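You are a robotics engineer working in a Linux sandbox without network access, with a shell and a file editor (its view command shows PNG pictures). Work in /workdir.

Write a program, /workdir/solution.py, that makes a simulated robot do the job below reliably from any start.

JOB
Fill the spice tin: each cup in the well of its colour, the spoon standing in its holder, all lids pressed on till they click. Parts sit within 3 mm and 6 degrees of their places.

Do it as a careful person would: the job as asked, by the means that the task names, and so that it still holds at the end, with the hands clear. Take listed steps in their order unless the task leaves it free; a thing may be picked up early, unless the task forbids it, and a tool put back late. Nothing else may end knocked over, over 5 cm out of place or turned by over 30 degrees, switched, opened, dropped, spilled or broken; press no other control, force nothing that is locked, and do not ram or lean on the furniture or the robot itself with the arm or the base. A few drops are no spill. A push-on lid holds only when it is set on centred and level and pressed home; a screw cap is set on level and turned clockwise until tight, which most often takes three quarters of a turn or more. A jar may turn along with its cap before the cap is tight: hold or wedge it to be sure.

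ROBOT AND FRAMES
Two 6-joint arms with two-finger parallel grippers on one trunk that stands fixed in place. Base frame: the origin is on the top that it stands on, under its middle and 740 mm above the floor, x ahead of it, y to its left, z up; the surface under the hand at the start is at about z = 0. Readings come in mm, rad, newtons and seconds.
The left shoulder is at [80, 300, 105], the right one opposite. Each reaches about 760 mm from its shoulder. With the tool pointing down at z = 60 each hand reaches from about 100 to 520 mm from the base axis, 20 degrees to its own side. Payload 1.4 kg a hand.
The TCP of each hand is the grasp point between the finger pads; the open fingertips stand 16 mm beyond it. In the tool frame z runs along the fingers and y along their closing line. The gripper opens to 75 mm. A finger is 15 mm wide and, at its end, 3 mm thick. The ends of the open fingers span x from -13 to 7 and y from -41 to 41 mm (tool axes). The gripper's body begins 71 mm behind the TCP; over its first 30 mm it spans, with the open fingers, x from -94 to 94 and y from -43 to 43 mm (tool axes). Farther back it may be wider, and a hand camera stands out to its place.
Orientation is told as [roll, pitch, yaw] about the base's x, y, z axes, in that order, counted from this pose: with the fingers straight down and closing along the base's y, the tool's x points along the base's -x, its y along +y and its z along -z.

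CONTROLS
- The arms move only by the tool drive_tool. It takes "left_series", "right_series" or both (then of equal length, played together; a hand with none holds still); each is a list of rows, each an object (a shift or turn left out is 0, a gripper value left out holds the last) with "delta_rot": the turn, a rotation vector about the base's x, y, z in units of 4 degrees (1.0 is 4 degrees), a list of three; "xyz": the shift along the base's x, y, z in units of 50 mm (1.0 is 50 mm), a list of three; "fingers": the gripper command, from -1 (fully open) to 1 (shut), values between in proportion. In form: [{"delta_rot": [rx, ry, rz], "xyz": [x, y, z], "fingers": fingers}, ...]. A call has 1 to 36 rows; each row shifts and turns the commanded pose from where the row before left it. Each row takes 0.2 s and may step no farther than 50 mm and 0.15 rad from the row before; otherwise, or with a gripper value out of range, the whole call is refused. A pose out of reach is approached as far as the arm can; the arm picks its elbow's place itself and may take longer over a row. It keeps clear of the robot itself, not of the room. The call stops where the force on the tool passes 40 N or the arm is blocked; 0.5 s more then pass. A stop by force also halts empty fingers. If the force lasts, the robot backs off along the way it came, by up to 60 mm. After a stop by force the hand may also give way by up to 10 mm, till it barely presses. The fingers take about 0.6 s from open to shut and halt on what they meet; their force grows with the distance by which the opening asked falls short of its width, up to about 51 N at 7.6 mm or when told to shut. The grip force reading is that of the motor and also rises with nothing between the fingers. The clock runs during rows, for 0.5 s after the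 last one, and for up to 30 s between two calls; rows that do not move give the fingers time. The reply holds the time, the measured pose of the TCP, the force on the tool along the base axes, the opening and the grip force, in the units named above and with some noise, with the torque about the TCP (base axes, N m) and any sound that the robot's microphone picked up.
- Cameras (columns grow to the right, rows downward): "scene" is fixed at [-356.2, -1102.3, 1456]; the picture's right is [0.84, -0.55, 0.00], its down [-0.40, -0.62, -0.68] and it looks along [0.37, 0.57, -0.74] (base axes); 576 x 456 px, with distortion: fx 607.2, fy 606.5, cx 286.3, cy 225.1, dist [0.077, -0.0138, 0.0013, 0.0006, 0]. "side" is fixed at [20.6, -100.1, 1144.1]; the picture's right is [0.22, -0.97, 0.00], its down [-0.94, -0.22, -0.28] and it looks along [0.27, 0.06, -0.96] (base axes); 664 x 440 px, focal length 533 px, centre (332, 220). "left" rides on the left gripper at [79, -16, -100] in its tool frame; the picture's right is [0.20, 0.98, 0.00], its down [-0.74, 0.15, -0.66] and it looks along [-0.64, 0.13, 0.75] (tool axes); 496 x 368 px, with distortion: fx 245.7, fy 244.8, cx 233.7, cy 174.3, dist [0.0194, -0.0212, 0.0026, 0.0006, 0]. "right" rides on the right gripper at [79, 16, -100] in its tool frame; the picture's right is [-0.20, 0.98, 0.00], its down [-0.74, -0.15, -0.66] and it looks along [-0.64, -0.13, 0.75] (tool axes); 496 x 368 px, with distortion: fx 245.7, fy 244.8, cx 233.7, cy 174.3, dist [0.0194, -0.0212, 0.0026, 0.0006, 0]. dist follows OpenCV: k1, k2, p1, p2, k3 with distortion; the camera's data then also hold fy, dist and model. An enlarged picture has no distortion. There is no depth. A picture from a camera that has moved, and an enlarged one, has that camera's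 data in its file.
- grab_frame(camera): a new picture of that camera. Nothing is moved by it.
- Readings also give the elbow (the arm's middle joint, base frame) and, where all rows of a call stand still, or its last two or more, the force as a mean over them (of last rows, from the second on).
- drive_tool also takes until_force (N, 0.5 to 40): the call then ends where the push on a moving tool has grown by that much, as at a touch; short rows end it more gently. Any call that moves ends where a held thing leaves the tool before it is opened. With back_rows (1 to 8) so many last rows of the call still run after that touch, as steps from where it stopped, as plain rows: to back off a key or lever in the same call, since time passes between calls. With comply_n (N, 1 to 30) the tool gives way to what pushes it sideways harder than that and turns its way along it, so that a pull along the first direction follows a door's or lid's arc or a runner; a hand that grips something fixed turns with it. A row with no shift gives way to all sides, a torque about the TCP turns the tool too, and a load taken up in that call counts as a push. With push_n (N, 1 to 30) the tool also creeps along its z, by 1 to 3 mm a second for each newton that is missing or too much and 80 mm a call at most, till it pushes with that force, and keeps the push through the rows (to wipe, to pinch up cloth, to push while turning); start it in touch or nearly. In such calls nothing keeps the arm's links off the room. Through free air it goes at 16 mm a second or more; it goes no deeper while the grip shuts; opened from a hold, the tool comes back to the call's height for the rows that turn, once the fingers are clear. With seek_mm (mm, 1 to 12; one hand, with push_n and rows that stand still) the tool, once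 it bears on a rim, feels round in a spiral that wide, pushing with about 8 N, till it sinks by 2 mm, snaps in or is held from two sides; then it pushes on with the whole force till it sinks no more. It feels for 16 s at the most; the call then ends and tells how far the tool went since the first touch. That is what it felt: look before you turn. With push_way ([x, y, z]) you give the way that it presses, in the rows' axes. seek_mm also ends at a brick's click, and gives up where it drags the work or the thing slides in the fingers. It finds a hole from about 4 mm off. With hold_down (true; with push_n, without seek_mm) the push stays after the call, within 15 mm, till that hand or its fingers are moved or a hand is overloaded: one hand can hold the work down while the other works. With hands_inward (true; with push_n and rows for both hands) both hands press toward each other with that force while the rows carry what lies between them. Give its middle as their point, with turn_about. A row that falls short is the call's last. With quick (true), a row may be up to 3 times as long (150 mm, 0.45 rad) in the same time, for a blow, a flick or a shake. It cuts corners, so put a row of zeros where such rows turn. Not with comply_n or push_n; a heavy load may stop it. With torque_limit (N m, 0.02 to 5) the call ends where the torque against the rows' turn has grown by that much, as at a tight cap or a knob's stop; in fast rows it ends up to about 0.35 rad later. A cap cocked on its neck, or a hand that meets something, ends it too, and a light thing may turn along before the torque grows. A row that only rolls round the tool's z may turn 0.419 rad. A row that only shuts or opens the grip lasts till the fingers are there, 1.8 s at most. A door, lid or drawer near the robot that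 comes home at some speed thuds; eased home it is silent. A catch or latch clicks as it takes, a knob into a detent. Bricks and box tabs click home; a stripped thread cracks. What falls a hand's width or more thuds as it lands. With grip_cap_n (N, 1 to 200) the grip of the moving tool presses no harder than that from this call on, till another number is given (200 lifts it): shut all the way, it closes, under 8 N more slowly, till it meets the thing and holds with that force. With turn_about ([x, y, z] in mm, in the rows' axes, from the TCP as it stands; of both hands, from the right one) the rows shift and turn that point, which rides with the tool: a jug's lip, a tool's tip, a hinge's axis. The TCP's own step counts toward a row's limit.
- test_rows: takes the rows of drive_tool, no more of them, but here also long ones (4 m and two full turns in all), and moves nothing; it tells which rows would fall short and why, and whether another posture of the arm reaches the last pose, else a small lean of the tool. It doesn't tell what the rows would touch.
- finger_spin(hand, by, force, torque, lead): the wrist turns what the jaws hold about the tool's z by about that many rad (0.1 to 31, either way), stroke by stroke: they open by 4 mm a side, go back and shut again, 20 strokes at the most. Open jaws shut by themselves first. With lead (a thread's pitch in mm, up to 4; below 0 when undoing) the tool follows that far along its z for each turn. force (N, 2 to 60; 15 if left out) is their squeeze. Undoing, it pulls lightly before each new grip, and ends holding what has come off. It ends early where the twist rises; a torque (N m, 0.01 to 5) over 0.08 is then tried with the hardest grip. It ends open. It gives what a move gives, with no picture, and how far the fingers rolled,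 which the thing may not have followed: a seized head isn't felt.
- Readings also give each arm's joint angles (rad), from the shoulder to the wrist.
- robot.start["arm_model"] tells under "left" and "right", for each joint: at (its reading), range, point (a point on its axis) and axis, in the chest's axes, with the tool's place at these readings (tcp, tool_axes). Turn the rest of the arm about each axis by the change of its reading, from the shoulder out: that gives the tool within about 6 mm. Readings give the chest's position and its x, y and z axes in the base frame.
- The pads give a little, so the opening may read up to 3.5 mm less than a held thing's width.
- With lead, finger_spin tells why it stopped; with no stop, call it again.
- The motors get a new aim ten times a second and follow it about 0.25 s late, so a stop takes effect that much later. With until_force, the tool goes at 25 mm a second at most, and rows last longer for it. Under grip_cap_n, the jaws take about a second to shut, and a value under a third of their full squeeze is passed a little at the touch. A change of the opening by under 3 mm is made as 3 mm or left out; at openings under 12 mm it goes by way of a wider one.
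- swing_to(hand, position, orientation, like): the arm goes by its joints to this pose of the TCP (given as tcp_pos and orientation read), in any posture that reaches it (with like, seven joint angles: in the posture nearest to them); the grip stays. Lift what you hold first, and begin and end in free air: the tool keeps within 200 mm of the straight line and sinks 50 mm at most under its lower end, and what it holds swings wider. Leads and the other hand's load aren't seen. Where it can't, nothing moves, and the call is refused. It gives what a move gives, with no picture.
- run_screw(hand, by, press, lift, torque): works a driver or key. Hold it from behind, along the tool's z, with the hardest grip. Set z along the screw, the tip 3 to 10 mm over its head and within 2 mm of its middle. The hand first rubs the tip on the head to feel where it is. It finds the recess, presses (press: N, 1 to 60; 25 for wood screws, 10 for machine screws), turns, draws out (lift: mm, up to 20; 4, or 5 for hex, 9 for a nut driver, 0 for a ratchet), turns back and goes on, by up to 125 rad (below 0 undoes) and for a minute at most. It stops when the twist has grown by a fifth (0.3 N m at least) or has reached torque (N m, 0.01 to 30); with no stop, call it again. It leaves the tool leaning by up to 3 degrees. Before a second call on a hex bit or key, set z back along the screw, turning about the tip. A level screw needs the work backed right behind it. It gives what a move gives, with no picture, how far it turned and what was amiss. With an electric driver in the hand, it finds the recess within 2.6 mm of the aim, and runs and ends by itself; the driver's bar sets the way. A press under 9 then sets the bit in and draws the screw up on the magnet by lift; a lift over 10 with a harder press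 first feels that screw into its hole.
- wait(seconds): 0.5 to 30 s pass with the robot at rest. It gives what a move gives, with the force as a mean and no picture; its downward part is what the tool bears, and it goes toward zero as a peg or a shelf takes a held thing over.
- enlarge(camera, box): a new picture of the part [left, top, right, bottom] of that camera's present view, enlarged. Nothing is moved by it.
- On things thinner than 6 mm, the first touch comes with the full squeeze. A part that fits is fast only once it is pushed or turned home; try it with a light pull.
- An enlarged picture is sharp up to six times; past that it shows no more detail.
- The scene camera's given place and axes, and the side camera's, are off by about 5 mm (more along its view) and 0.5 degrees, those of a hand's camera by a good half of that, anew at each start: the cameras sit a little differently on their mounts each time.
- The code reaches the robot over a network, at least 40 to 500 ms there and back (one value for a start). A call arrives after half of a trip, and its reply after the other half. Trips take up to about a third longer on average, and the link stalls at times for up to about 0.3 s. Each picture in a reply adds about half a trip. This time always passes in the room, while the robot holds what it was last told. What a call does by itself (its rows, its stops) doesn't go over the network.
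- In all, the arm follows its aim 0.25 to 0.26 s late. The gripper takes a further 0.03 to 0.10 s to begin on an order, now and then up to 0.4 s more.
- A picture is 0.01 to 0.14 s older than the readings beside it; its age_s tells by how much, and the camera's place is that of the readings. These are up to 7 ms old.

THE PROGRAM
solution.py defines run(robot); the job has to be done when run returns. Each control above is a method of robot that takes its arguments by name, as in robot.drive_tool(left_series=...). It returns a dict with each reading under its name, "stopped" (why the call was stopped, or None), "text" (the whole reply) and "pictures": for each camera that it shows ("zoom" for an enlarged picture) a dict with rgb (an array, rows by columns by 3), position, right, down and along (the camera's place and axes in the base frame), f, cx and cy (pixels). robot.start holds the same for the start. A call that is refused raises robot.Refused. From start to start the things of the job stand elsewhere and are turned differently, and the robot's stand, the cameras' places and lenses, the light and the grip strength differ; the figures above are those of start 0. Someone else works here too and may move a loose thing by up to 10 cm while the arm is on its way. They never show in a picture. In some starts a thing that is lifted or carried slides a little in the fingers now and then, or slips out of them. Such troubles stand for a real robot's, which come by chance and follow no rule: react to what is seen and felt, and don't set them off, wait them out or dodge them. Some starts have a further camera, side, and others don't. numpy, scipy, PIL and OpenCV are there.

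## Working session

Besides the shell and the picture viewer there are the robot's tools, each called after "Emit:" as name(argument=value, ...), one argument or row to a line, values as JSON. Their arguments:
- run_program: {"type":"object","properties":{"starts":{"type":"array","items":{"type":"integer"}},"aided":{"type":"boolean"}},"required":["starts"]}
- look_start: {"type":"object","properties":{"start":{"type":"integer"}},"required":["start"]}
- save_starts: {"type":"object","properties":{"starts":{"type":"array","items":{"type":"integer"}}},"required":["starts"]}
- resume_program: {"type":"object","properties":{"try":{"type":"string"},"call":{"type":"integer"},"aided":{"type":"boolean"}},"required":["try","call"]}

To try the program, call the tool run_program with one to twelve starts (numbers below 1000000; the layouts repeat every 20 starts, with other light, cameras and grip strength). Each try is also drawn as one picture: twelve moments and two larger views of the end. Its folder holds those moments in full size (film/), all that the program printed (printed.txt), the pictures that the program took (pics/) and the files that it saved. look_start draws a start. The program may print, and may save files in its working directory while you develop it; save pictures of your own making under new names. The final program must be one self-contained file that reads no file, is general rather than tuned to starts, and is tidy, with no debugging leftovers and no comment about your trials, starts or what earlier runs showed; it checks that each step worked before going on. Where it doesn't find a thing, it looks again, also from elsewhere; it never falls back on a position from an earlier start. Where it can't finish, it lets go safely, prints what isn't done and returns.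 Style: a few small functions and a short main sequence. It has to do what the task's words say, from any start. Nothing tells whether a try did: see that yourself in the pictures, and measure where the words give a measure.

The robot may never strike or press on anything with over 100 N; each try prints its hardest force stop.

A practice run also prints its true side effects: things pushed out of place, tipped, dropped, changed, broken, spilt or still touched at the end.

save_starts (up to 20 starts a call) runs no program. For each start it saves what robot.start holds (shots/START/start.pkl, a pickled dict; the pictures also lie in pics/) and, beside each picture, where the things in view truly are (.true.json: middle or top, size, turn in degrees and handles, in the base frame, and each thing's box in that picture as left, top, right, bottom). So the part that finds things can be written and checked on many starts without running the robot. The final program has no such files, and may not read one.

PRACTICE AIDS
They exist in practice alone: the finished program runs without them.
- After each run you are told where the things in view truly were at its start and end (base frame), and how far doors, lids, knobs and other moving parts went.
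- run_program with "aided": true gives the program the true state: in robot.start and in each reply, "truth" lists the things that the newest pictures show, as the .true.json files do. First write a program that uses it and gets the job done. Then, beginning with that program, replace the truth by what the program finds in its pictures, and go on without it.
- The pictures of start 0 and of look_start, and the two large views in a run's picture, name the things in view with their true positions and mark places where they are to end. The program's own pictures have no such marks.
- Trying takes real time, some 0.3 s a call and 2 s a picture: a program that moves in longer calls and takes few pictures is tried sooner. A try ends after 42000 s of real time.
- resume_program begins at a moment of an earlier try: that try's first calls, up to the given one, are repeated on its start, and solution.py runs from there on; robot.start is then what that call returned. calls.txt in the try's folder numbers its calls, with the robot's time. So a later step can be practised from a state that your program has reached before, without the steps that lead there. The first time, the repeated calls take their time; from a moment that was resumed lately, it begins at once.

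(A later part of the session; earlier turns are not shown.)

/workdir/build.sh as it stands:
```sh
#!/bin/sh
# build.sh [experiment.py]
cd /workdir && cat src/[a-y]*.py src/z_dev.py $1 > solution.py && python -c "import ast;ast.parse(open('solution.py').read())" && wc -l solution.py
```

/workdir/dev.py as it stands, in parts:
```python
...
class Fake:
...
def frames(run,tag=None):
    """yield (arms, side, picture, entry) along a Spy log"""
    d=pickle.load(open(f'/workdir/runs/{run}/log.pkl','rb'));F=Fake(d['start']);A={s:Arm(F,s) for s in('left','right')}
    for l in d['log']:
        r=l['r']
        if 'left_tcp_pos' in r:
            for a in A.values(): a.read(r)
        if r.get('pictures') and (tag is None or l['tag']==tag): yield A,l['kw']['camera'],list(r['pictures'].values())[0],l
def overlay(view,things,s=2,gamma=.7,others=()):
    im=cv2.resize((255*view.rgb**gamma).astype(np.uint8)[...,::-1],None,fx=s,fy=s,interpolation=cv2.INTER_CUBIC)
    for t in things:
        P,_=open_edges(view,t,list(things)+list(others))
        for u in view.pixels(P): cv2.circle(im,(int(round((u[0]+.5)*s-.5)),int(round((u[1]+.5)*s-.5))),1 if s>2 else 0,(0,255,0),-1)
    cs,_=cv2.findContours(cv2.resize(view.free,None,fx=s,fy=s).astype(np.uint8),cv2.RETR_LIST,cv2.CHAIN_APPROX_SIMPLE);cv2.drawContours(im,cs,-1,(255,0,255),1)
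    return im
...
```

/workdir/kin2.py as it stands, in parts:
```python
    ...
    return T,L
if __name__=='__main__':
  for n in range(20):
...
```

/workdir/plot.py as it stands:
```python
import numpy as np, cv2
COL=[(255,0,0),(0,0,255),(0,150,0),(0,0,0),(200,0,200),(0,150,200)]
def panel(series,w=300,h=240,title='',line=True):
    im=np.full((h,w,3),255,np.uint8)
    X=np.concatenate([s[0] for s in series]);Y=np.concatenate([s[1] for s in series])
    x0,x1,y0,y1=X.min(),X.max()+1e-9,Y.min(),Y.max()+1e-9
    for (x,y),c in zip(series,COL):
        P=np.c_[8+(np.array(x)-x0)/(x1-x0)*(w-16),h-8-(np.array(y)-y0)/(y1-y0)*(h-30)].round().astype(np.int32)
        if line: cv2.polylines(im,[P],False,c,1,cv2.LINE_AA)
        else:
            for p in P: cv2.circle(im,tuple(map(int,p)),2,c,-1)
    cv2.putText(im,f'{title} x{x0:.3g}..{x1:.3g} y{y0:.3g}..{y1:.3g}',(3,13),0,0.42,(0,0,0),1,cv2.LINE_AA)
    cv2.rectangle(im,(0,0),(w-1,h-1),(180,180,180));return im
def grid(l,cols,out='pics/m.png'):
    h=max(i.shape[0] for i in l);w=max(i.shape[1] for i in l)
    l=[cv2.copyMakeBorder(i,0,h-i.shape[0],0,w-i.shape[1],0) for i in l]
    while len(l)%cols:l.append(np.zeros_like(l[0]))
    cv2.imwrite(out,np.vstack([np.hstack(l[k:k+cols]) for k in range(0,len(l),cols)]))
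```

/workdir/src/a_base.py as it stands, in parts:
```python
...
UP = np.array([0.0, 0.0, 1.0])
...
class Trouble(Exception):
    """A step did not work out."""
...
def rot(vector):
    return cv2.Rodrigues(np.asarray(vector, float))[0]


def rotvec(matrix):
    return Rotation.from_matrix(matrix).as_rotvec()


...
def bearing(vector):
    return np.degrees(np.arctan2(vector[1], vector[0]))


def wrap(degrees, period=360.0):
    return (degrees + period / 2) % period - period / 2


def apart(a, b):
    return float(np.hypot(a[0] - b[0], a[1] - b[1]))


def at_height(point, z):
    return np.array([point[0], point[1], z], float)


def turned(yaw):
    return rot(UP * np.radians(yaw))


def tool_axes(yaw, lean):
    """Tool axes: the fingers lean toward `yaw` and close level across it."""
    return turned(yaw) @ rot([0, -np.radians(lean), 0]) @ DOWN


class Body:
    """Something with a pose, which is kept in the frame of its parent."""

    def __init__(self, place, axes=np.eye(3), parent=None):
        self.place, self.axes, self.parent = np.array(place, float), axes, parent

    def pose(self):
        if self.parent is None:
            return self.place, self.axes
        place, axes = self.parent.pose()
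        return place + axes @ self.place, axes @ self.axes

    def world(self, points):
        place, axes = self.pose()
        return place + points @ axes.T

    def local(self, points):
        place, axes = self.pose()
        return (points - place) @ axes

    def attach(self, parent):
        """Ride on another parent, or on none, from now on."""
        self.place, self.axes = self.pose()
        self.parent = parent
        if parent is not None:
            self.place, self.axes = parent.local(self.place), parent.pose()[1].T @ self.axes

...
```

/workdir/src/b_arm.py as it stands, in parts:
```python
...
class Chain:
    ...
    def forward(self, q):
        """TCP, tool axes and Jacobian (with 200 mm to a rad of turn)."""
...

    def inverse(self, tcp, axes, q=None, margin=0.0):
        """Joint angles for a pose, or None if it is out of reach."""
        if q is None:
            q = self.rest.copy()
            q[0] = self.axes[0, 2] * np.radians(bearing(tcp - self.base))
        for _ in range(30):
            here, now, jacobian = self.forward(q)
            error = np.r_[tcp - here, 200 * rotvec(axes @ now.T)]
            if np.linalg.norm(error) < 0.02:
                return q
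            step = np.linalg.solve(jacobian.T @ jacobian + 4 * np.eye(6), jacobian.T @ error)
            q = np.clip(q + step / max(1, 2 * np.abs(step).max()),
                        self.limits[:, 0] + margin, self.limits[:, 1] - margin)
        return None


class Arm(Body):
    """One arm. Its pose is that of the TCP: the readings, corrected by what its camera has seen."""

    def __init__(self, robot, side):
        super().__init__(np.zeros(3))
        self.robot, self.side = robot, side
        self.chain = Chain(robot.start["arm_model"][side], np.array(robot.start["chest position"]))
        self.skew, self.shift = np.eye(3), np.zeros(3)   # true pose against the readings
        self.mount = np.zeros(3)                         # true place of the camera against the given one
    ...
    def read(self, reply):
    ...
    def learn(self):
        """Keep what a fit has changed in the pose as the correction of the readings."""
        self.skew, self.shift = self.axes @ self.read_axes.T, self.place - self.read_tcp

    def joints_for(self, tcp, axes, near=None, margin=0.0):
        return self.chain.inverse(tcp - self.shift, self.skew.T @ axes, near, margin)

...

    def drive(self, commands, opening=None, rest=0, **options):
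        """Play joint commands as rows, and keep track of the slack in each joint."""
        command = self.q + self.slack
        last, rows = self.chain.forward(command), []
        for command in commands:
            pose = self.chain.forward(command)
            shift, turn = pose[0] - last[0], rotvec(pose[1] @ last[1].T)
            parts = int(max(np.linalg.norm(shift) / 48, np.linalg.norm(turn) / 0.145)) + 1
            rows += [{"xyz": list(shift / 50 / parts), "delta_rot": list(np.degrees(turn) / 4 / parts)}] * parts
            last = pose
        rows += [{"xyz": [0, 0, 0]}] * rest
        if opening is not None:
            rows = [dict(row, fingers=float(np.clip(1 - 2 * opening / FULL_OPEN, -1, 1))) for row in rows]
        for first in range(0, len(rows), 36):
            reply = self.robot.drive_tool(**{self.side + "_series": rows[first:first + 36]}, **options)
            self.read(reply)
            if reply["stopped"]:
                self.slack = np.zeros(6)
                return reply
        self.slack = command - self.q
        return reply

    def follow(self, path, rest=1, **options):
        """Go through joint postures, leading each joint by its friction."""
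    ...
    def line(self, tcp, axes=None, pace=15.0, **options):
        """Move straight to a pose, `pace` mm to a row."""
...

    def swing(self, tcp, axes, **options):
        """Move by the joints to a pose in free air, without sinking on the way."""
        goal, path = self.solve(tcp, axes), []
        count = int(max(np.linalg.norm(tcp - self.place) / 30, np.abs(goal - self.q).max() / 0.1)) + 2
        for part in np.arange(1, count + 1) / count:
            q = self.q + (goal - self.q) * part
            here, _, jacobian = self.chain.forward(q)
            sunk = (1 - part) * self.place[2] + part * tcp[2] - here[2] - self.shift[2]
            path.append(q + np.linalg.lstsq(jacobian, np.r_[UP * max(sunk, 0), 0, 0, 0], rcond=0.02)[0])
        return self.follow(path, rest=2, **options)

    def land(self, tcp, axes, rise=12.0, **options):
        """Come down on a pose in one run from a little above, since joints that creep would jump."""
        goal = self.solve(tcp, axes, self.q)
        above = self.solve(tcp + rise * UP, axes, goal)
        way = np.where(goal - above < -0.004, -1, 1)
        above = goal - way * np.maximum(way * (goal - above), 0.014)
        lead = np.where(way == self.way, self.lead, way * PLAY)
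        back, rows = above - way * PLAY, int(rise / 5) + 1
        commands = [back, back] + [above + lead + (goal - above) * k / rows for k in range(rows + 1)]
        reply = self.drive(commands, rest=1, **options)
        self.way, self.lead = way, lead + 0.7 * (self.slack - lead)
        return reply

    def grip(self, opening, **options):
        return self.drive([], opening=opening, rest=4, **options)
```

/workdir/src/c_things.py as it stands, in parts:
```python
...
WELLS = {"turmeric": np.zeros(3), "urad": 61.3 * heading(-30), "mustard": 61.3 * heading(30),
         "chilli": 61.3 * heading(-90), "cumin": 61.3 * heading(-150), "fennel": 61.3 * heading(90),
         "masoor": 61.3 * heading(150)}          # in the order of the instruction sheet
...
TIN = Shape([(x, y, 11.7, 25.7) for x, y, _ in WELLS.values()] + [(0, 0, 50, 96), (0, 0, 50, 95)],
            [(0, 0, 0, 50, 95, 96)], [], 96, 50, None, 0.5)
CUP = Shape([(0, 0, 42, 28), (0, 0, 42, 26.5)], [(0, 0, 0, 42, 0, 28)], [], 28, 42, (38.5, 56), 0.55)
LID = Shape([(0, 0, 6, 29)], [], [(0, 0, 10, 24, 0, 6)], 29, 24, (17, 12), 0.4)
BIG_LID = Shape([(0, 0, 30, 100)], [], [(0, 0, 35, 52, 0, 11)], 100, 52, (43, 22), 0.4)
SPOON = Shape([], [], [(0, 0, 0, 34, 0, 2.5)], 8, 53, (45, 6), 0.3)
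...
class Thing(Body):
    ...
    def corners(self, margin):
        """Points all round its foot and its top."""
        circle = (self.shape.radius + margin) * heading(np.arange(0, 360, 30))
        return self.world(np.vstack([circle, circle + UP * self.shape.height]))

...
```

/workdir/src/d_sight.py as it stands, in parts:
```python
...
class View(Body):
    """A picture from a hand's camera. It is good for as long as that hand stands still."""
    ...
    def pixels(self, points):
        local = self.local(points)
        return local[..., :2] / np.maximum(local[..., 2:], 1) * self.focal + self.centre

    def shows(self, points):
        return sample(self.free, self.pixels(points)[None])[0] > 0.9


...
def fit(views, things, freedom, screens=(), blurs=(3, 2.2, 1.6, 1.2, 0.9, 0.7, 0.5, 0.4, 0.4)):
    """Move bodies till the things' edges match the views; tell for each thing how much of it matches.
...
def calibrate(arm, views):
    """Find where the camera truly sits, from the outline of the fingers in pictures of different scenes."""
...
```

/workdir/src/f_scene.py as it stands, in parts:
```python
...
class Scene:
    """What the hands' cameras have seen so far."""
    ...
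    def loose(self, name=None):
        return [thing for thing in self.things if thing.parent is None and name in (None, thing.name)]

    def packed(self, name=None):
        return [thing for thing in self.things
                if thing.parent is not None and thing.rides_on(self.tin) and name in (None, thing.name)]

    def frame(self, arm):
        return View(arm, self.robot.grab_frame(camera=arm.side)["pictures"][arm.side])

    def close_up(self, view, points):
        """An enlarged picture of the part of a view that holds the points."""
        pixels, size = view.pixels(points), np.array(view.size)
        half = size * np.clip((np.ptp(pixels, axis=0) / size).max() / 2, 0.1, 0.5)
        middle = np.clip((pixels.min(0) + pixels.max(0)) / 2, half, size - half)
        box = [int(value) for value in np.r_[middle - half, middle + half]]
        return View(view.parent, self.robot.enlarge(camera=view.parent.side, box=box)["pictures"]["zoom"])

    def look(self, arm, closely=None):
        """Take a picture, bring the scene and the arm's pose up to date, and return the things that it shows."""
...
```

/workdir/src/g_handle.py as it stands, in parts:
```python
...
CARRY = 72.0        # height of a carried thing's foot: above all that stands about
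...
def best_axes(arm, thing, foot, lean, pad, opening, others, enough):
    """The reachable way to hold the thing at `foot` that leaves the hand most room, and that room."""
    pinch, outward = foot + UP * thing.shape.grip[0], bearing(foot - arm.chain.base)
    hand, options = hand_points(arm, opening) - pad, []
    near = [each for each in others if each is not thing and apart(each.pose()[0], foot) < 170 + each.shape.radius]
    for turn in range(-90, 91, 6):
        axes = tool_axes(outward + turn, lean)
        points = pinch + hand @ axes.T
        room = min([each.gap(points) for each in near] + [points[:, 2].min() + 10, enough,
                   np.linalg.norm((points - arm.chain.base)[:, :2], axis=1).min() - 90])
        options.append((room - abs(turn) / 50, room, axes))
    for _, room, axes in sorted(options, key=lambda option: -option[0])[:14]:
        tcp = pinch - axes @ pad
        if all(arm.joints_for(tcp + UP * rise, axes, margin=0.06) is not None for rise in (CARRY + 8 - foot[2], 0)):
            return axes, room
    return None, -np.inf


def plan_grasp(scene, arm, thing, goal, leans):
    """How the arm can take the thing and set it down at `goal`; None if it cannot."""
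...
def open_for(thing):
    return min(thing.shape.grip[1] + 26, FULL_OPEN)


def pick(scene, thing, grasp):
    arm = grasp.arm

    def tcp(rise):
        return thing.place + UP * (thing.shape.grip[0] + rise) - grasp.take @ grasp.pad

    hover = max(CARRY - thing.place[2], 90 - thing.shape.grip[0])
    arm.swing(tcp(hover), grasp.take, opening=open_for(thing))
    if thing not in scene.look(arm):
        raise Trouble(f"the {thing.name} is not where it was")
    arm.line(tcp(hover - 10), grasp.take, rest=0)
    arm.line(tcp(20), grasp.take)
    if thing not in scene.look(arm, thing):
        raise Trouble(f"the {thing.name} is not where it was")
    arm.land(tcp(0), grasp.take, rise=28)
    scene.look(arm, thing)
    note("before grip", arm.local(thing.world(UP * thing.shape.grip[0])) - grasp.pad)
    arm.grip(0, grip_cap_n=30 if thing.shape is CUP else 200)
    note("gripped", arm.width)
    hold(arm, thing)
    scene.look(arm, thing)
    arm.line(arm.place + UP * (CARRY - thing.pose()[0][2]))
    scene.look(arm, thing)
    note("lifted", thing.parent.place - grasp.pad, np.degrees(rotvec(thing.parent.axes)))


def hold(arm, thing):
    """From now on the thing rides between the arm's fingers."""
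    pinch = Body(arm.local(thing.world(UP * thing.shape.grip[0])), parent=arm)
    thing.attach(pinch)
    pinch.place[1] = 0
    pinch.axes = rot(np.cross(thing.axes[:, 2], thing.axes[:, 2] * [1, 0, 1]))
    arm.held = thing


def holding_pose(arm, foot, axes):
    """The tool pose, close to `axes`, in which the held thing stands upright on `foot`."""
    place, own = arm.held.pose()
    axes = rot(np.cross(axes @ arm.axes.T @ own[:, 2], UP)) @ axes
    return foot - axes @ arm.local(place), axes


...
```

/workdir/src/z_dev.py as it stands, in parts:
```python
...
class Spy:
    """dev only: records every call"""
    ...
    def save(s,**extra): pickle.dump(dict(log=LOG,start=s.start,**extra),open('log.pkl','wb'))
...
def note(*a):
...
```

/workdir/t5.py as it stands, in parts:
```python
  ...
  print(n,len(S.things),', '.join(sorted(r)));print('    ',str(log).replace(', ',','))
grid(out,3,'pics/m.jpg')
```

Emit:
run_program(
  starts=[0],
)

```text
start 0: the program crashed; ended at 129 s after 95 calls; force stops 0; side effects: cup mustard is still touched; picture: runs/009_start0/film.png
truly, at the start (base frame, mm): round spice tin middle [377.0, -86.0, 25.0], turned -84.0 degrees; little brass spoon middle [447.0, 369.0, 30.0], turned -90.0 degrees; mustard cup middle [237.0, 94.0, 25.0], turned -90.0 degrees; masoor cup middle [237.0, 186.0, 25.0], turned -90.0 degrees; turmeric cup middle [238.0, 278.0, 25.0], turned -90.0 degrees; fennel cup middle [239.0, 370.0, 25.0], turned -90.0 degrees; cumin cup middle [341.0, 94.0, 25.0], turned -90.0 degrees; chilli cup middle [341.0, 186.0, 25.0], turned -90.0 degrees; urad cup middle [342.0, 278.0, 25.0], turned -90.0 degrees; clear cup lid middle [343.0, 370.0, 16.0], turned -90.0 degrees; clear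 cup lid middle [445.0, 93.0, 16.0], turned -90.0 degrees; clear cup lid middle [445.0, 185.0, 16.0], turned -90.0 degrees; clear cup lid middle [446.0, 277.0, 16.0], turned -90.0 degrees; clear cup lid middle [221.0, -308.0, 16.0], turned -84.0 degrees; clear cup lid middle [324.0, -297.0, 16.0], turned -84.0 degrees; clear cup lid middle [427.0, -285.0, 16.0], turned -84.0 degrees
truly, at the end (base frame, mm): round spice tin middle [349.0, 24.0, 25.0], turned -60.0 degrees; little brass spoon middle [422.0, 453.0, 30.0], turned -88.0 degrees; mustard cup middle [377.0, 78.0, 28.0], turned -102.0 degrees; masoor cup middle [218.0, 264.0, 25.0], turned -89.0 degrees; turmeric cup middle [215.0, 356.0, 25.0], turned -89.0 degrees; fennel cup middle [213.0, 448.0, 25.0], turned -89.0 degrees; cumin cup middle [324.0, 175.0, 25.0], turned -89.0 degrees; chilli cup middle [322.0, 267.0, 25.0], turned -89.0 degrees; urad cup middle [319.0, 359.0, 25.0], turned -89.0 degrees; clear cup lid middle [317.0, 451.0, 16.0], turned -89.0 degrees; clear cup lid middle [428.0, 177.0, 16.0], turned -89.0 degrees; clear cup lid middle [426.0, 269.0, 16.0], turned -89.0 degrees; clear cup lid middle [423.0, 361.0, 16.0], turned -89.0 degrees; clear cup lid middle [259.0, -360.0, 16.0], turned -81.0 degrees; clear cup lid middle [324.0, -297.0, 16.0], turned -84.0 degrees; clear cup lid middle [427.0, -285.0, 16.0], turned -84.0 degrees
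, 178.0]), ('lid', [469.0, 11.0])]
[17] mustard [-1.0, 0.0, 10.0] [0.1, 0.2, -1.0] [0.1, 0.1, -1.0]
[26] before grip [0.9, 1.4, -0.1]
[27] gripped 55.2
[32] lifted [0.8, 0.2, -0.8] [-0.1, -0.4, 0.0]
[42] line up [0.2, -0.3, 14.3] [-0.3, -0.2] True True
[45] line up [0.4, 0.8, 16.8] [-0.3, 0.0] True True
[48] line up [-0.5, 0.1, 13.5] [0.2, -0.0] True True
[49] down [-0.5, -1.2, -0.0] [3.2, 1.3, 7.4] [5.8, 29.6, 27.0, -23.4, 14.0, 5.4]
[51] down [-0.2, -1.2, -0.0] [-0.1, -0.2]
[57] cup in tin [-0.3, -0.7, 4.1] [-0.0, 0.0]
[58] lid [-1.0, 0.0, 10.0] [0.0, -0.2, -1.0] [0.1, 0.1, -1.0]
[66] before grip [-0.8, 2.6, -4.0]
[67] gripped 0.0
[72] lifted [-2.2, 1.5, -1.8] [-0.1, -1.7, 0.0]
[78] line up [-1.5, -4.7, 4.9] [2.9, 2.5] True True
[81] line up [-0.3, -0.3, 1.0] [2.2, 1.0] True True
[82] down [0.2, -0.6, -2.6] [3.6, 3.0, 0.7] [9.2, -28.7, 18.9, -17.5, 11.6, 8.4]
[84] down [0.6, 0.3, -2.9] [-0.2, 0.1]
[85] push 8 [-0.0, -0.2, -16.8] [3.0, 1.7, 3.1]
[86] push 16 [0.3, 0.3, -18.2] [0.7, 0.3, 11.6]
[87] push 28 [0.5, 1.2, -19.8] [-2.5, -2.4, 21.1]
time_s: 118.8
left_tcp_pos: [300.4, 419.6, 141.8]
left_orientation: [0.002, -0.18, -0.009]
left_contact_force: [1.5, 0.2, 1.9]
left_mean force: [2.45, 0.38, 1.53]
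left_moment: [-0.02, 0.01, 0.05]
left_grip_width: 74.9
left_gripper_force: 0.0
left_joint angles: [-0.438, -0.012, 0.0, 1.754, 1.237, 1.494, -0.442]
left_elbow: [75.0, 307.0, 369.0]
right_tcp_pos: [420.9, -56.7, 52.7]
right_orientation: [0.018, -0.276, 0.549]
right_contact_force: [-2.5, -2.4, 21.1]
right_mean force: [-1.24, -0.74, 16.87]
right_moment: [-0.08, 0.16, 0.02]
right_grip_width: 0.0
right_gripper_force: 36.0
right_joint angles: [0.586, 0.567, 0.0, 1.37, 0.927, 1.564, 0.037]
right_elbow: [195.1, -210.2, 327.9]
right joints allow a turn about the tool's z of: [2.094, -2.094]
chest position: [0.2, -0.1, 105.0]
chest axes: [[1.0, 0.0, 0.0003], [0.0, 1.0, 0.0], [-0.0003, 0.0, 1.0]]
[89] pushed [0.9, 0.3, -17.1] [-3.8, -2.3]
[93] cumin [-1.0, 0.0, 10.0] [0.1, 0.2, -1.0] [0.2, 0.1, -1.0]
Traceback (most recent call last):
  File "solution.py", line 812, in run
    pick(S,cup,g)
    ~~~~^^^^^^^^^
  File "solution.py", line 730, in pick
    raise Trouble(f"the {thing.name} is not where it was")
<run_path>.Trouble: the cumin is not where it was
```

View /workdir/runs/009_start0/film.png

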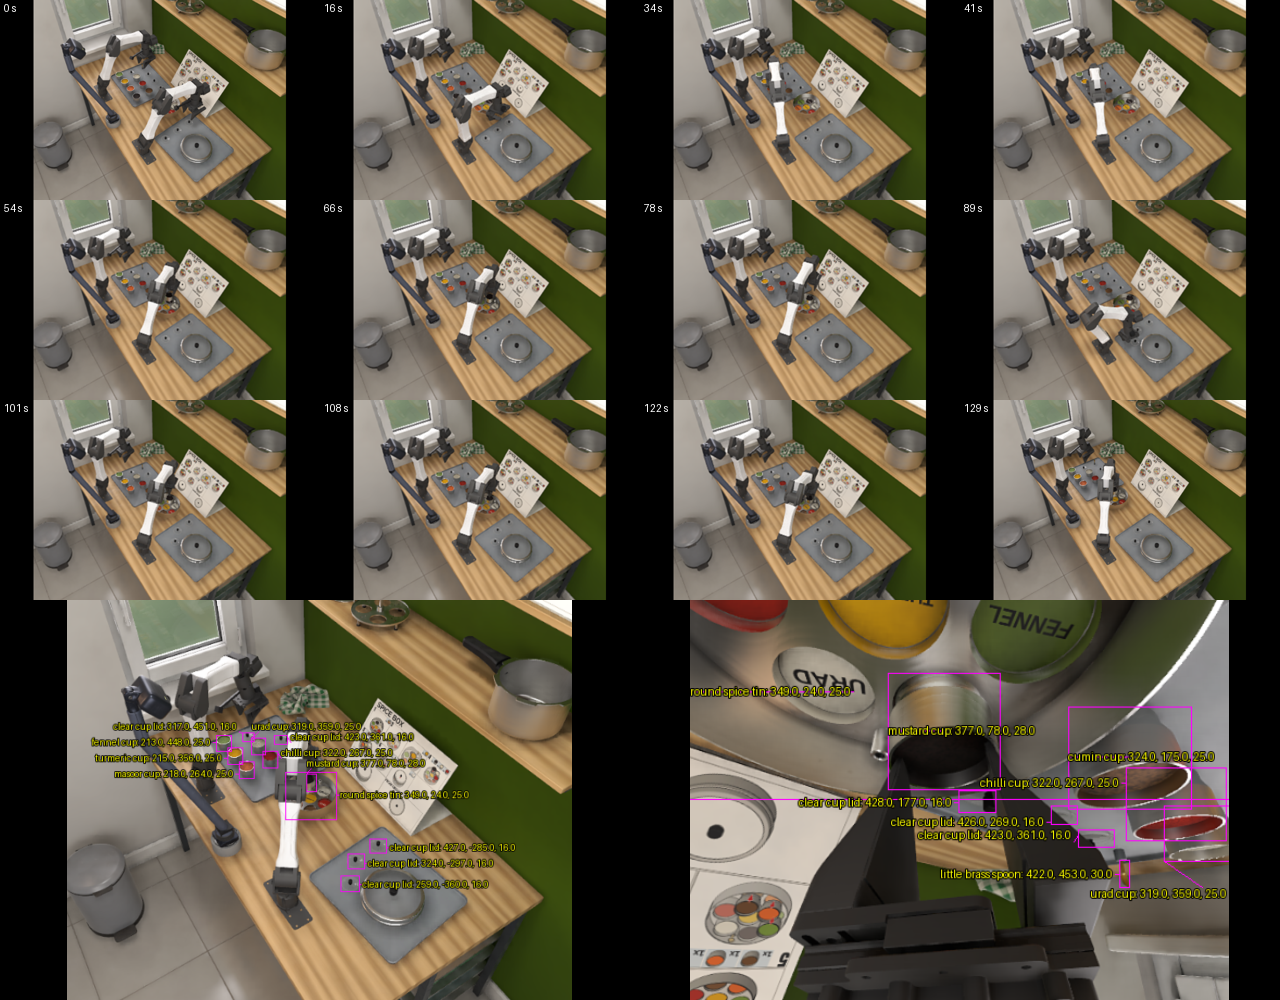

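```bash
cd /workdir && head -c 900 runs/009_start0/printed.txt; echo; cut -c1-150 runs/009_start0/calls.txt | sed -n '1,3p;50,100p'
```

```text
[7] mount [1.7, -0.4, 0.1]
[17] [('lid', [218.0, -306.0]), ('lid', [324.0, -298.0]), ('lid', [425.0, -290.0]), ('tin', [376.0, -90.0]), ('cumin', [345.0, 89.0]), ('chilli', [350.0, 185.0]), ('mustard', [240.0, 94.0]), ('lid', [454.0, 178.0]), ('lid', [469.0, 11.0])]
[17] mustard [-1.0, 0.0, 10.0] [0.1, 0.2, -1.0] [0.1, 0.1, -1.0]
[26] before grip [0.9, 1.4, -0.1]
[27] gripped 55.2
[32] lifted [0.8, 0.2, -0.8] [-0.1, -0.4, 0.0]
[42] line up [0.2, -0.3, 14.3] [-0.3, -0.2] True True
[45] line up [0.4, 0.8, 16.8] [-0.3, 0.0] True True
[48] line up [-0.5, 0.1, 13.5] [0.2, -0.0] True True
[49] down [-0.5, -1.2, -0.0] [3.2, 1.3, 7.4] [5.8, 29.6, 27.0, -23.4, 14.0, 5.4]
[51] down [-0.2, -1.2, -0.0] [-0.1, -0.2]
[57] cup in tin [-0.3, -0.7, 4.1] [-0.0, 0.0]
[58] lid [-1.0, 0.0, 10.0] [0.0, -0.2, -1.0] [0.1, 0.1, -1.0]
[66] before grip [-0.8, 2.6, -4.0]
[67] gripped 0.0
[72] lifted [-2.2, 1.5, -1.
1 2.5 s drive_tool
2 6.7 s drive_tool
3 7.1 s grab_frame
50 69.9 s grab_frame
51 70.4 s enlarge
52 72.4 s drive_tool
53 74.4 s drive_tool
54 74.7 s grab_frame
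55 75.2 s enlarge
56 75.8 s grab_frame
57 76.2 s enlarge
58 77.8 s drive_tool
59 82.5 s drive_tool
60 82.8 s grab_frame
61 84.0 s drive_tool
62 85.7 s drive_tool
63 86.0 s grab_frame
64 86.5 s enlarge
65 89.5 s drive_tool
66 89.8 s grab_frame
67 92.0 s drive_tool
68 92.3 s grab_frame
69 92.9 s enlarge
70 95.1 s drive_tool
71 95.4 s grab_frame
72 95.9 s enlarge
73 100.8 s drive_tool
74 101.1 s grab_frame
75 101.6 s enlarge
76 104.2 s drive_tool
77 104.6 s grab_frame
78 105.1 s enlarge
79 107.7 s drive_tool
80 108.0 s grab_frame
81 108.6 s enlarge
82 111.6 s drive_tool
83 111.9 s grab_frame
84 112.4 s enlarge
85 114.7 s drive_tool
86 116.7 s drive_tool
87 118.8 s drive_tool
88 119.0 s grab_frame
89 119.6 s enlarge
90 121.7 s drive_tool
91 123.5 s drive_tool
92 123.8 s grab_frame
93 124.3 s enlarge
94 128.0 s drive_tool
95 128.4 s grab_frame
```

```bash
cd /workdir && P=runs/009_start0/pics && ls $P | grep png | tr '\n' ' ' && cat > show.py <<'E'
from dev import *
def restore(S,A,st):
    S.things=[]
    for n,p,a,par in st['things']:
        sh={'tin':TIN,'lid':LID,'big lid':BIG_LID,'spoon':SPOON}.get(n,CUP);S.things.append(Thing(n,sh,p,a))
    for a in A.values(): a.held=None
    for t,(n,p,a,par) in zip(S.things,st['things']):
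        if isinstance(par,int): t.parent=S.things[par]
        elif par: t.parent=Body(par[1],par[2],A[par[0]]);A[par[0]].held=t
    S.tin=next(iter(S.loose('tin')),None)
    for s,a in A.items():
        a.skew,a.shift,a.mount,a.yaw_doubt,a.slack,ll=st['arms'][s];a.place,a.axes=a.read_tcp+a.shift,a.skew@a.read_axes
        S.last_look.pop(a,None)
        if ll is not None: S.last_look[a]=(ll,{})
def looks(run):
    """replay each look: yields call number, scene, arm, views (state restored to before the look)"""
    d=pickle.load(open(f'/workdir/runs/{run}/log.pkl','rb'));S=Scene(Fake(d['start']));A={'left':S.left,'right':S.right};L=d['log']
    for i,l in enumerate(L):
        r=l['r']
        if 'left_tcp_pos' in r:
            for a in A.values(): a.read(r)
        if l['name']=='grab_frame' and l['state']:
            def make(l=l,i=i):
                restore(S,A,l['state']);a=A[l['kw']['camera']];V=[View(a,l['r']['pictures'][a.side])]
                if i+1<len(L) and L[i+1]['name']=='enlarge': V.append(View(a,L[i+1]['r']['pictures']['zoom']))
                S.frame=lambda a:V[0];S.close_up=lambda v,p:V[-1]
                return S,a,V
            yield i+1,make
def focus(S,a,V):
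    if len(V)<2: return None
    if a.held: return a.held
    return min([t for t in S.things if t.shape is not TIN],key=lambda t:np.linalg.norm(V[1].pixels(t.world(UP*t.shape.height/2))-np.array(V[1].size)/2))
if __name__=='__main__':
    out=[];want=[int(x) for x in sys.argv[4:]]
    for n,make in looks(sys.argv[1]):
        if n in want:
            S,a,V=make();seen=S.look(a,focus(S,a,V))
            print(n,a.place,np.degrees(rotvec(a.skew)),a.shift,[(t.name,t.pose()[0].round(1).tolist()) for t in seen])
            for v in V:
                im=overlay(v,seen,float(sys.argv[3]),others=S.things);cv2.putText(im,str(n),(5,18),0,.6,(0,0,255),2);out.append(im)
    grid(out,int(sys.argv[2]),'pics/m.jpg')
E
python show.py 009_start0 3 1.2 45 50 60 63 66 && echo ok
```

```text
000_left.png 000_right.png 000_scene.png 000_side.png 004_right.png 006_right.png 009_right.png 010_right.png 012_right.png 013_right.png 016_right.png 017_right.png 019_right.png 020_right.png 023_right.png 026_right.png 027_zoom.png 030_right.png 031_zoom.png 033_right.png 034_zoom.png 037_right.png 038_zoom.png 040_right.png 041_zoom.png 045_right.png 046_zoom.png 048_right.png 049_zoom.png 052_right.png 053_zoom.png 056_right.png 057_zoom.png 059_right.png 060_zoom.png 064_right.png 065_zoom.png 066_right.png 067_zoom.png 071_right.png 075_right.png 076_zoom.png 079_right.png 081_right.png 082_zoom.png 085_right.png 086_zoom.png 089_right.png 090_zoom.png 092_right.png 093_zoom.png 096_right.png 097_zoom.png 099_right.png 100_zoom.png 105_right.png 106_zoom.png 110_right.png 111_zoom.png 113_right.png 50 [422.7  -54.    51.24] [-1.04 -1.18  2.4 ] [0.   0.   0.64] [('tin', [375.1, -86.8, -0.0]), ('mustard', [424.6, -52.0, 4.0])]
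60 [ 218.2  -300.9   106.85] [ 0.76 -1.1   2.36] [0.   0.   2.35] [('lid', [223.4, -307.2, 4.0]), ('lid', [327.5, -295.6, 4.0])]
63 [ 222.1  -305.1    51.14] [ 1.16 -1.29  2.36] [0.   0.   2.14] [('lid', [222.9, -308.1, 4.0]), ('lid', [326.8, -296.1, 4.0])]
66 [ 220.2  -305.4    26.69] [ 1.16 -1.2   2.35] [0.   0.   2.09] [('lid', [326.3, -295.7, 4.0])]
ok
```

View /workdir/pics/m.jpg

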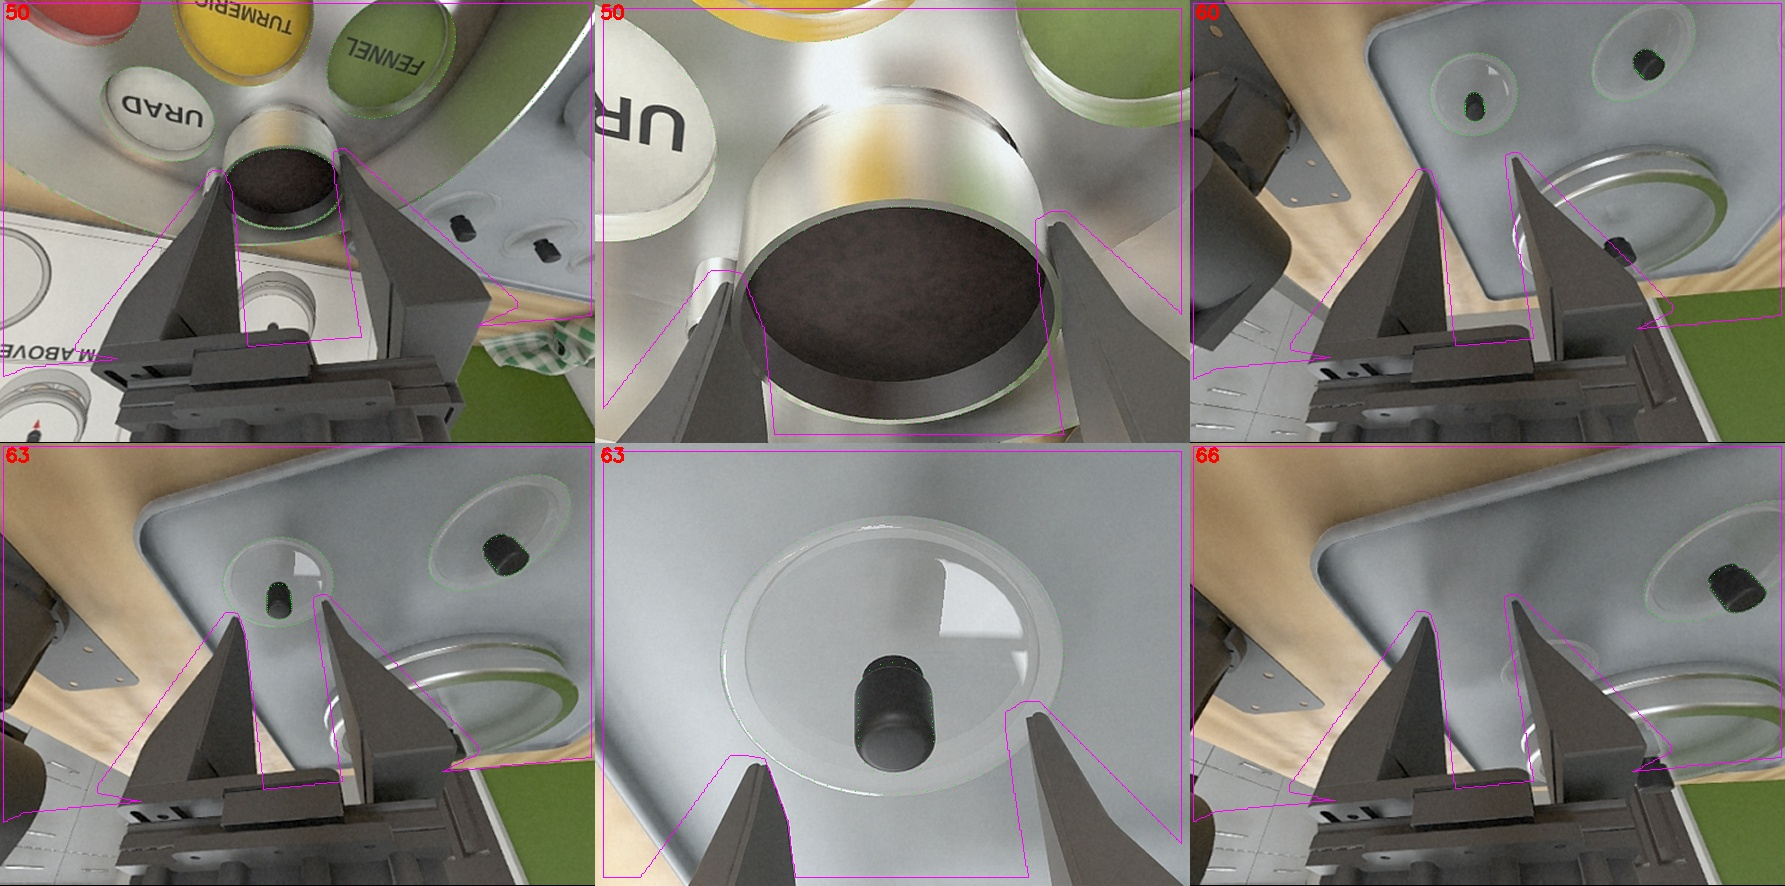

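```bash
cd /workdir && python - <<'E'
s=open('src/b_arm.py').read()
a=s.index('    def inverse(self');b=s.index('class Arm(Body)')
s=s[:a]+'''    def nearest(self, tcp, axes, q=None, margin=0.0):
        """The joint angles that come nearest to a pose, and whether they reach it."""
        if q is None:
            q = self.rest.copy()
            q[0] = self.axes[0, 2] * np.radians(bearing(tcp - self.base))
        for _ in range(25):
            here, now, jacobian = self.forward(q)
            error = np.r_[tcp - here, 200 * rotvec(axes @ now.T)]
            if np.linalg.norm(error) < 0.02:
                return q, True
            step = np.linalg.solve(jacobian.T @ jacobian + 4 * np.eye(6), jacobian.T @ error)
            q = np.clip(q + step / max(1, 2 * np.abs(step).max()),
                        self.limits[:, 0] + margin, self.limits[:, 1] - margin)
        return q, False


'''+s[b:]
a=s.index('    def joints_for');b=s.index('    def drive(')
s=s[:a]+'''    def nearest(self, tcp, axes, near=None, margin=0.0):
        return self.chain.nearest(tcp - self.shift, self.skew.T @ axes, near, margin)

    def reaches(self, tcp, axes):
        return self.nearest(tcp, axes, margin=0.07)[1]

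    def solve(self, tcp, axes, near=None):
        q, reached = self.nearest(tcp, axes, near)
        if not reached:
            raise Trouble(f"the {self.side} hand cannot reach {np.round(tcp)}")
        return q

'''+s[b:]
a=s.index('    def swing(');b=s.index('    def land(')
s=s[:a]+'''    def swing(self, tcp, axes, **options):
        """Travel through free air to a pose, turning the hand about the vertical as the wrist allows."""
        goal, base, path = self.solve(tcp, axes), self.chain.base, [self.q]
        twists = [wrap(yaw_of(each) - bearing(place - base)) for place, each in ((self.place, self.axes), (tcp, axes))]
        first, last = (turned(-yaw_of(each)) @ each for each in (self.axes, axes))
        count = int(max(np.linalg.norm(tcp - self.place) / 30, np.abs(goal - self.q).max() / 0.1)) + 2
        for part in np.arange(1, count + 1) / count:
            place = self.place + part * (tcp - self.place)
            yaw = bearing(place - base) + np.interp(part, (0, 1), twists)
            q, reached = self.nearest(place, turned(yaw) @ rot(part * rotvec(last @ first.T)) @ first, path[-1])
            path.append(q if reached else path[-1] + (goal - path[-1]) / (count + 1 - len(path)))
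        return self.follow(path[1:], rest=2, **options)

'''+s[b:]
s=s.replace("lead + 0.7 * (self.slack - lead)","lead + 0.8 * (self.slack - lead)")
s=s.replace('''            if reply["stopped"]:
                self.slack = np.zeros(6)
                return reply
''','''            if reply["stopped"]:
                self.slack = np.zeros(6)
                raise Trouble(f"the {self.side} hand stopped: {reply['stopped']}")
''')
s=s.replace('''        self.slack = command - self.q
        return reply
''','''        self.slack = command - self.q
        return reply
''')
open('src/b_arm.py','w').write(s)
s=open('src/a_base.py').read()
s=s.replace('''class Body:''','''def yaw_of(axes):
    return bearing(axes[:, 1]) - 90


class Body:''')
open('src/a_base.py','w').write(s)
s=open('src/g_handle.py').read()
s=s.replace("arm.joints_for(tcp + UP * rise, axes, margin=0.06) is not None","arm.reaches(tcp + UP * rise, axes)")
a=s.index('def pick(')
s=s[:a]+'''def expect(scene, arm, thing):
    """Look at a thing that is about to be taken; it has to be about where it was."""
    was = thing.place
    if thing not in scene.look(arm, thing) or apart(was, thing.place) > 25:
        raise Trouble(f"the {thing.name} is not where it was")


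def pick(scene, thing, grasp):
    """Take a standing thing and lift it clear."""
    arm, hover = grasp.arm, max(CARRY - thing.place[2], 90 - thing.shape.grip[0])

    def tcp(rise):
        return thing.place + UP * (thing.shape.grip[0] + rise) - grasp.take @ grasp.pad

    arm.swing(tcp(hover), grasp.take, opening=open_for(thing))
    expect(scene, arm, thing)
    arm.land(tcp(14), grasp.take, rise=hover - 14)
    for attempt in range(4):
        expect(scene, arm, thing)
        note("pick", arm.place - tcp(0))
        if attempt and np.linalg.norm(arm.place - tcp(0)) < 1.5 + attempt / 2:
            break
        arm.land(tcp(0), grasp.take, rise=18)
    arm.grip(0, grip_cap_n=30 if thing.shape is CUP else 200)
    note("gripped", arm.width)
    if not is_holding(arm, thing):
        raise Trouble(f"the fingers missed the {thing.name}")
    hold(arm, thing)
    arm.line(arm.place + UP * (CARRY - thing.pose()[0][2]))
    check_hold(scene, arm)


def is_holding(arm, thing):
    return -4 < arm.width - thing.shape.grip[1] < 3


def check_hold(scene, arm):
    """Look at the held thing, which may have slid or dropped; return all that the look shows."""
    seen = scene.look(arm, arm.held) if is_holding(arm, arm.held) else []
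    note("held", arm.held.parent.place, np.degrees(rotvec(arm.held.parent.axes)), arm.held in seen)
    if arm.held not in seen:
        raise Trouble(f"the {arm.held.name} is not held as it was")
    return seen


def hold(arm, thing):
    """From now on the thing rides between the arm's fingers."""
    pinch = Body(arm.local(thing.world(UP * thing.shape.grip[0])), parent=arm)
    thing.attach(pinch)
    pinch.place[1] = 0
    pinch.axes = rot(np.cross(thing.axes[:, 2], thing.axes[:, 2] * [1, 0, 1]))
    arm.held = thing


def holding_pose(arm, foot, axes):
    """The tool pose, close to `axes`, in which the held thing stands upright on `foot`."""
    place, own = arm.held.pose()
    axes = rot(np.cross(axes @ arm.axes.T @ own[:, 2], UP)) @ axes
    return foot - axes @ arm.local(place), axes


def line_up(scene, grasp, goal, height, within):
    """Carry the held thing to `height` over its goal in the tin, and correct till a look shows it there."""
    arm = grasp.arm
    arm.swing(*holding_pose(arm, at_height(goal(), CARRY + 3), grasp.leave))
    for attempt in range(7):
        if scene.tin not in check_hold(scene, arm):
            raise Trouble("the tin is not where it was")
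        foot, axes = arm.held.pose()
        note("line up", foot - goal(), np.degrees(axes[:2, 2]))
        if attempt > 1 and apart(foot, goal()) < within + attempt / 10:
            return
        arm.land(*holding_pose(arm, goal() + UP * height, grasp.leave), rise=max(foot[2] - goal()[2] - height, 12))
    raise Trouble(f"the {arm.held.name} does not line up")


def let_go(arm, parent, opening):
    """Open the fingers and draw the hand up and away."""
    thing = arm.held
    arm.grip(opening)
    thing.attach(parent)
    arm.held = None
    arm.line(at_height(arm.place, max(arm.place[2] + 30, 100)))


E
cat > x1.py <<'E'
def inspect(S,arm,thing):
    v=S.frame(arm);V=[v,S.close_up(v,thing.corners(8))]
    sup=fit(V,[S.tin]+S.packed(),{arm:([1,1,0],[0,0,2]),S.tin:([0,0,2],[3,3,0]),thing:([3,3,0],[3,3,3])},S.things);arm.learn()
    return sup[thing]
def run(robot):
    robot=Spy(robot);S=Scene(robot);robot.scene=S;L,R=S.left,S.right
    try:
        L.swing(np.array([300,420,140.]),tool_axes(0,10))
        V=[]
        for p,yaw in(((330,-340,145),70),((310,-150,145),70),((310,-260,145),-70),((290,-430,145),-70),((260,-20,135),70),((330,-140,145),40)):
            R.swing(np.array(p,float),tool_axes(yaw,8));V.append(S.frame(R))
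            if len(V)==3: calibrate(R,V);note('mount',R.mount)
            if len(V)>=3: S.look(R)
        for name in('mustard','cumin'):
            cup=S.loose(name)[0];goal=lambda:S.tin.world(WELLS[name]+UP*4)
            g=plan_grasp(S,R,cup,goal(),(10,15,20,25,30));note(name,g.pad,g.take[:,2],g.leave[:,2])
            pick(S,cup,g)
            line_up(S,g,goal,13,.5)
            R.land(*holding_pose(R,goal()-UP*4,g.leave),rise=28);note('down',cup.pose()[0]-goal(),R.force,R.slack*1000)
            let_go(R,S.tin,61)
            note('cup in tin',inspect(S,R,cup),cup.place-WELLS[name],np.degrees(cup.axes[:2,2]))
            R.line(R.place+UP*15)
            goal=lambda:cup.world(UP*37)
            for k in range(3):
                lid=min(S.loose('lid'),key=lambda t:t.place[1])
                g=plan_grasp(S,R,lid,goal(),(10,15,20,25,30));note('lid',g.pad,g.take[:,2],g.leave[:,2])
                try: pick(S,lid,g);break
                except Trouble as e:
                    note(str(e),lid.place);R.line(at_height(R.place,110));S.look(R)
            line_up(S,g,goal,10,.5)
            R.land(*holding_pose(R,goal()-UP*2,g.leave),rise=24);note('down',lid.pose()[0]-goal(),R.force,R.slack*1000)
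            S.look(R,lid);note('down',lid.pose()[0]-goal(),np.degrees(lid.pose()[1][:2,2]))
            for n in(8,16,28):
                r=R.drive([],rest=6,push_n=n,push_way=[0,0,-1]);note('push',n,lid.pose()[0]-goal(),R.force)
            S.look(R,lid);note('pushed',lid.pose()[0]-goal(),np.degrees(lid.pose()[1][:2,2]))
            let_go(R,cup,30);note('lid on cup',inspect(S,R,lid),lid.place,np.degrees(lid.axes[:2,2]))
            R.line(R.place+UP*15)
    finally: robot.save()
E
./build.sh x1.py
```

```text
836 solution.py  File "<stdin>", line 73
    s=s[:a]+'''def expect(scene, arm, thing):
            ^
SyntaxError: unterminated triple-quoted string literal (detected at line 157)
```

Emit:
run_program(
  starts=[0],
  aided=true,
)

```text
start 0: the program crashed; ended at 74 s after 51 calls; force stops 0; side effects: spice tin is still touched; picture: runs/010_start0/film.png
truly, at the start (base frame, mm): round spice tin middle [377.0, -86.0, 25.0], turned -84.0 degrees; little brass spoon middle [447.0, 369.0, 30.0], turned -90.0 degrees; mustard cup middle [237.0, 94.0, 25.0], turned -90.0 degrees; masoor cup middle [237.0, 186.0, 25.0], turned -90.0 degrees; turmeric cup middle [238.0, 278.0, 25.0], turned -90.0 degrees; fennel cup middle [239.0, 370.0, 25.0], turned -90.0 degrees; cumin cup middle [341.0, 94.0, 25.0], turned -90.0 degrees; chilli cup middle [341.0, 186.0, 25.0], turned -90.0 degrees; urad cup middle [342.0, 278.0, 25.0], turned -90.0 degrees; clear cup lid middle [343.0, 370.0, 16.0], turned -90.0 degrees; clear cup lid middle [445.0, 93.0, 16.0], turned -90.0 degrees; clear cup lid middle [445.0, 185.0, 16.0], turned -90.0 degrees; clear cup lid middle [446.0, 277.0, 16.0], turned -90.0 degrees; clear cup lid middle [221.0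, -308.0, 16.0], turned -84.0 degrees; clear cup lid middle [324.0, -297.0, 16.0], turned -84.0 degrees; clear cup lid middle [427.0, -285.0, 16.0], turned -84.0 degrees
truly, at the end (base frame, mm): round spice tin middle [377.0, -86.0, 25.0], turned -84.0 degrees; little brass spoon middle [447.0, 369.0, 30.0], turned -90.0 degrees; mustard cup middle [240.0, 103.0, 25.0], turned -90.0 degrees; masoor cup middle [237.0, 186.0, 25.0], turned -90.0 degrees; turmeric cup middle [238.0, 278.0, 25.0], turned -90.0 degrees; fennel cup middle [239.0, 370.0, 25.0], turned -90.0 degrees; cumin cup middle [341.0, 94.0, 25.0], turned -90.0 degrees; chilli cup middle [341.0, 186.0, 25.0], turned -90.0 degrees; urad cup middle [342.0, 278.0, 25.0], turned -90.0 degrees; clear cup lid middle [343.0, 370.0, 16.0], turned -90.0 degrees; clear cup lid middle [445.0, 93.0, 16.0], turned -90.0 degrees; clear cup lid middle [445.0, 185.0, 16.0], turned -90.0 degrees; clear cup lid middle [446.0, 277.0, 16.0], turned -90.0 degrees; clear cup lid middle [221.0, -308.0, 16.0], turned -84.0 degrees; clear cup lid middle [324.0, -297.0, 16.0], turned -84.0 degrees; clear cup lid middle [427.0, -285.0, 16.0], turned -84.0 degrees
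[7] mount [1.7, -0.4, 0.1]
[17] mustard [-1.0, 0.0, 10.0] [0.1, 0.2, -1.0] [0.1, 0.1, -1.0]
[26] before grip [-0.3, 0.8, 0.1]
[27] gripped 55.2
[30] REPLY stopped in row 5 (right hand): the held thing left the tool; the commanded pose is now the measured one ["right joints allow a turn about the tool's z of: [2.094, -2.094]", 'stopped in row 5 (right hand): the held thing left the tool; the commanded pose is now the measured one'] ['stopped', 'text', "right joints allow a turn about the tool's z of", 'stopped in row 5 (right hand)', 'truth', 'pictures']
[32] lifted [-0.5, 0.7, 0.4] [0.3, 0.4, -0.1]
[35] line up [-2.2, -4.6, 20.8] [1.8, 0.6] False True
[38] line up [-1.3, 0.9, 15.5] [0.4, -0.0] False True
[41] line up [-0.6, -0.1, 15.3] [-0.4, -0.9] False True
[44] line up [2.2, 0.6, 16.1] [-2.0, -1.5] False True
[47] line up [-0.7, -1.0, 15.5] [-0.6, -0.5] False True
[50] line up [-1.2, 0.4, 16.2] [-1.8, -1.4] False True
[51] down [0.1, -0.1, -3.8] [-0.9, -1.1, 1.8] [3.5, 30.6, 1.3, -8.4, 10.2, 12.2]
Traceback (most recent call last):
  File "solution.py", line 818, in run
    let_go(R,S.tin,61)
    ^^^^^^
NameError: name 'let_go' is not defined
```

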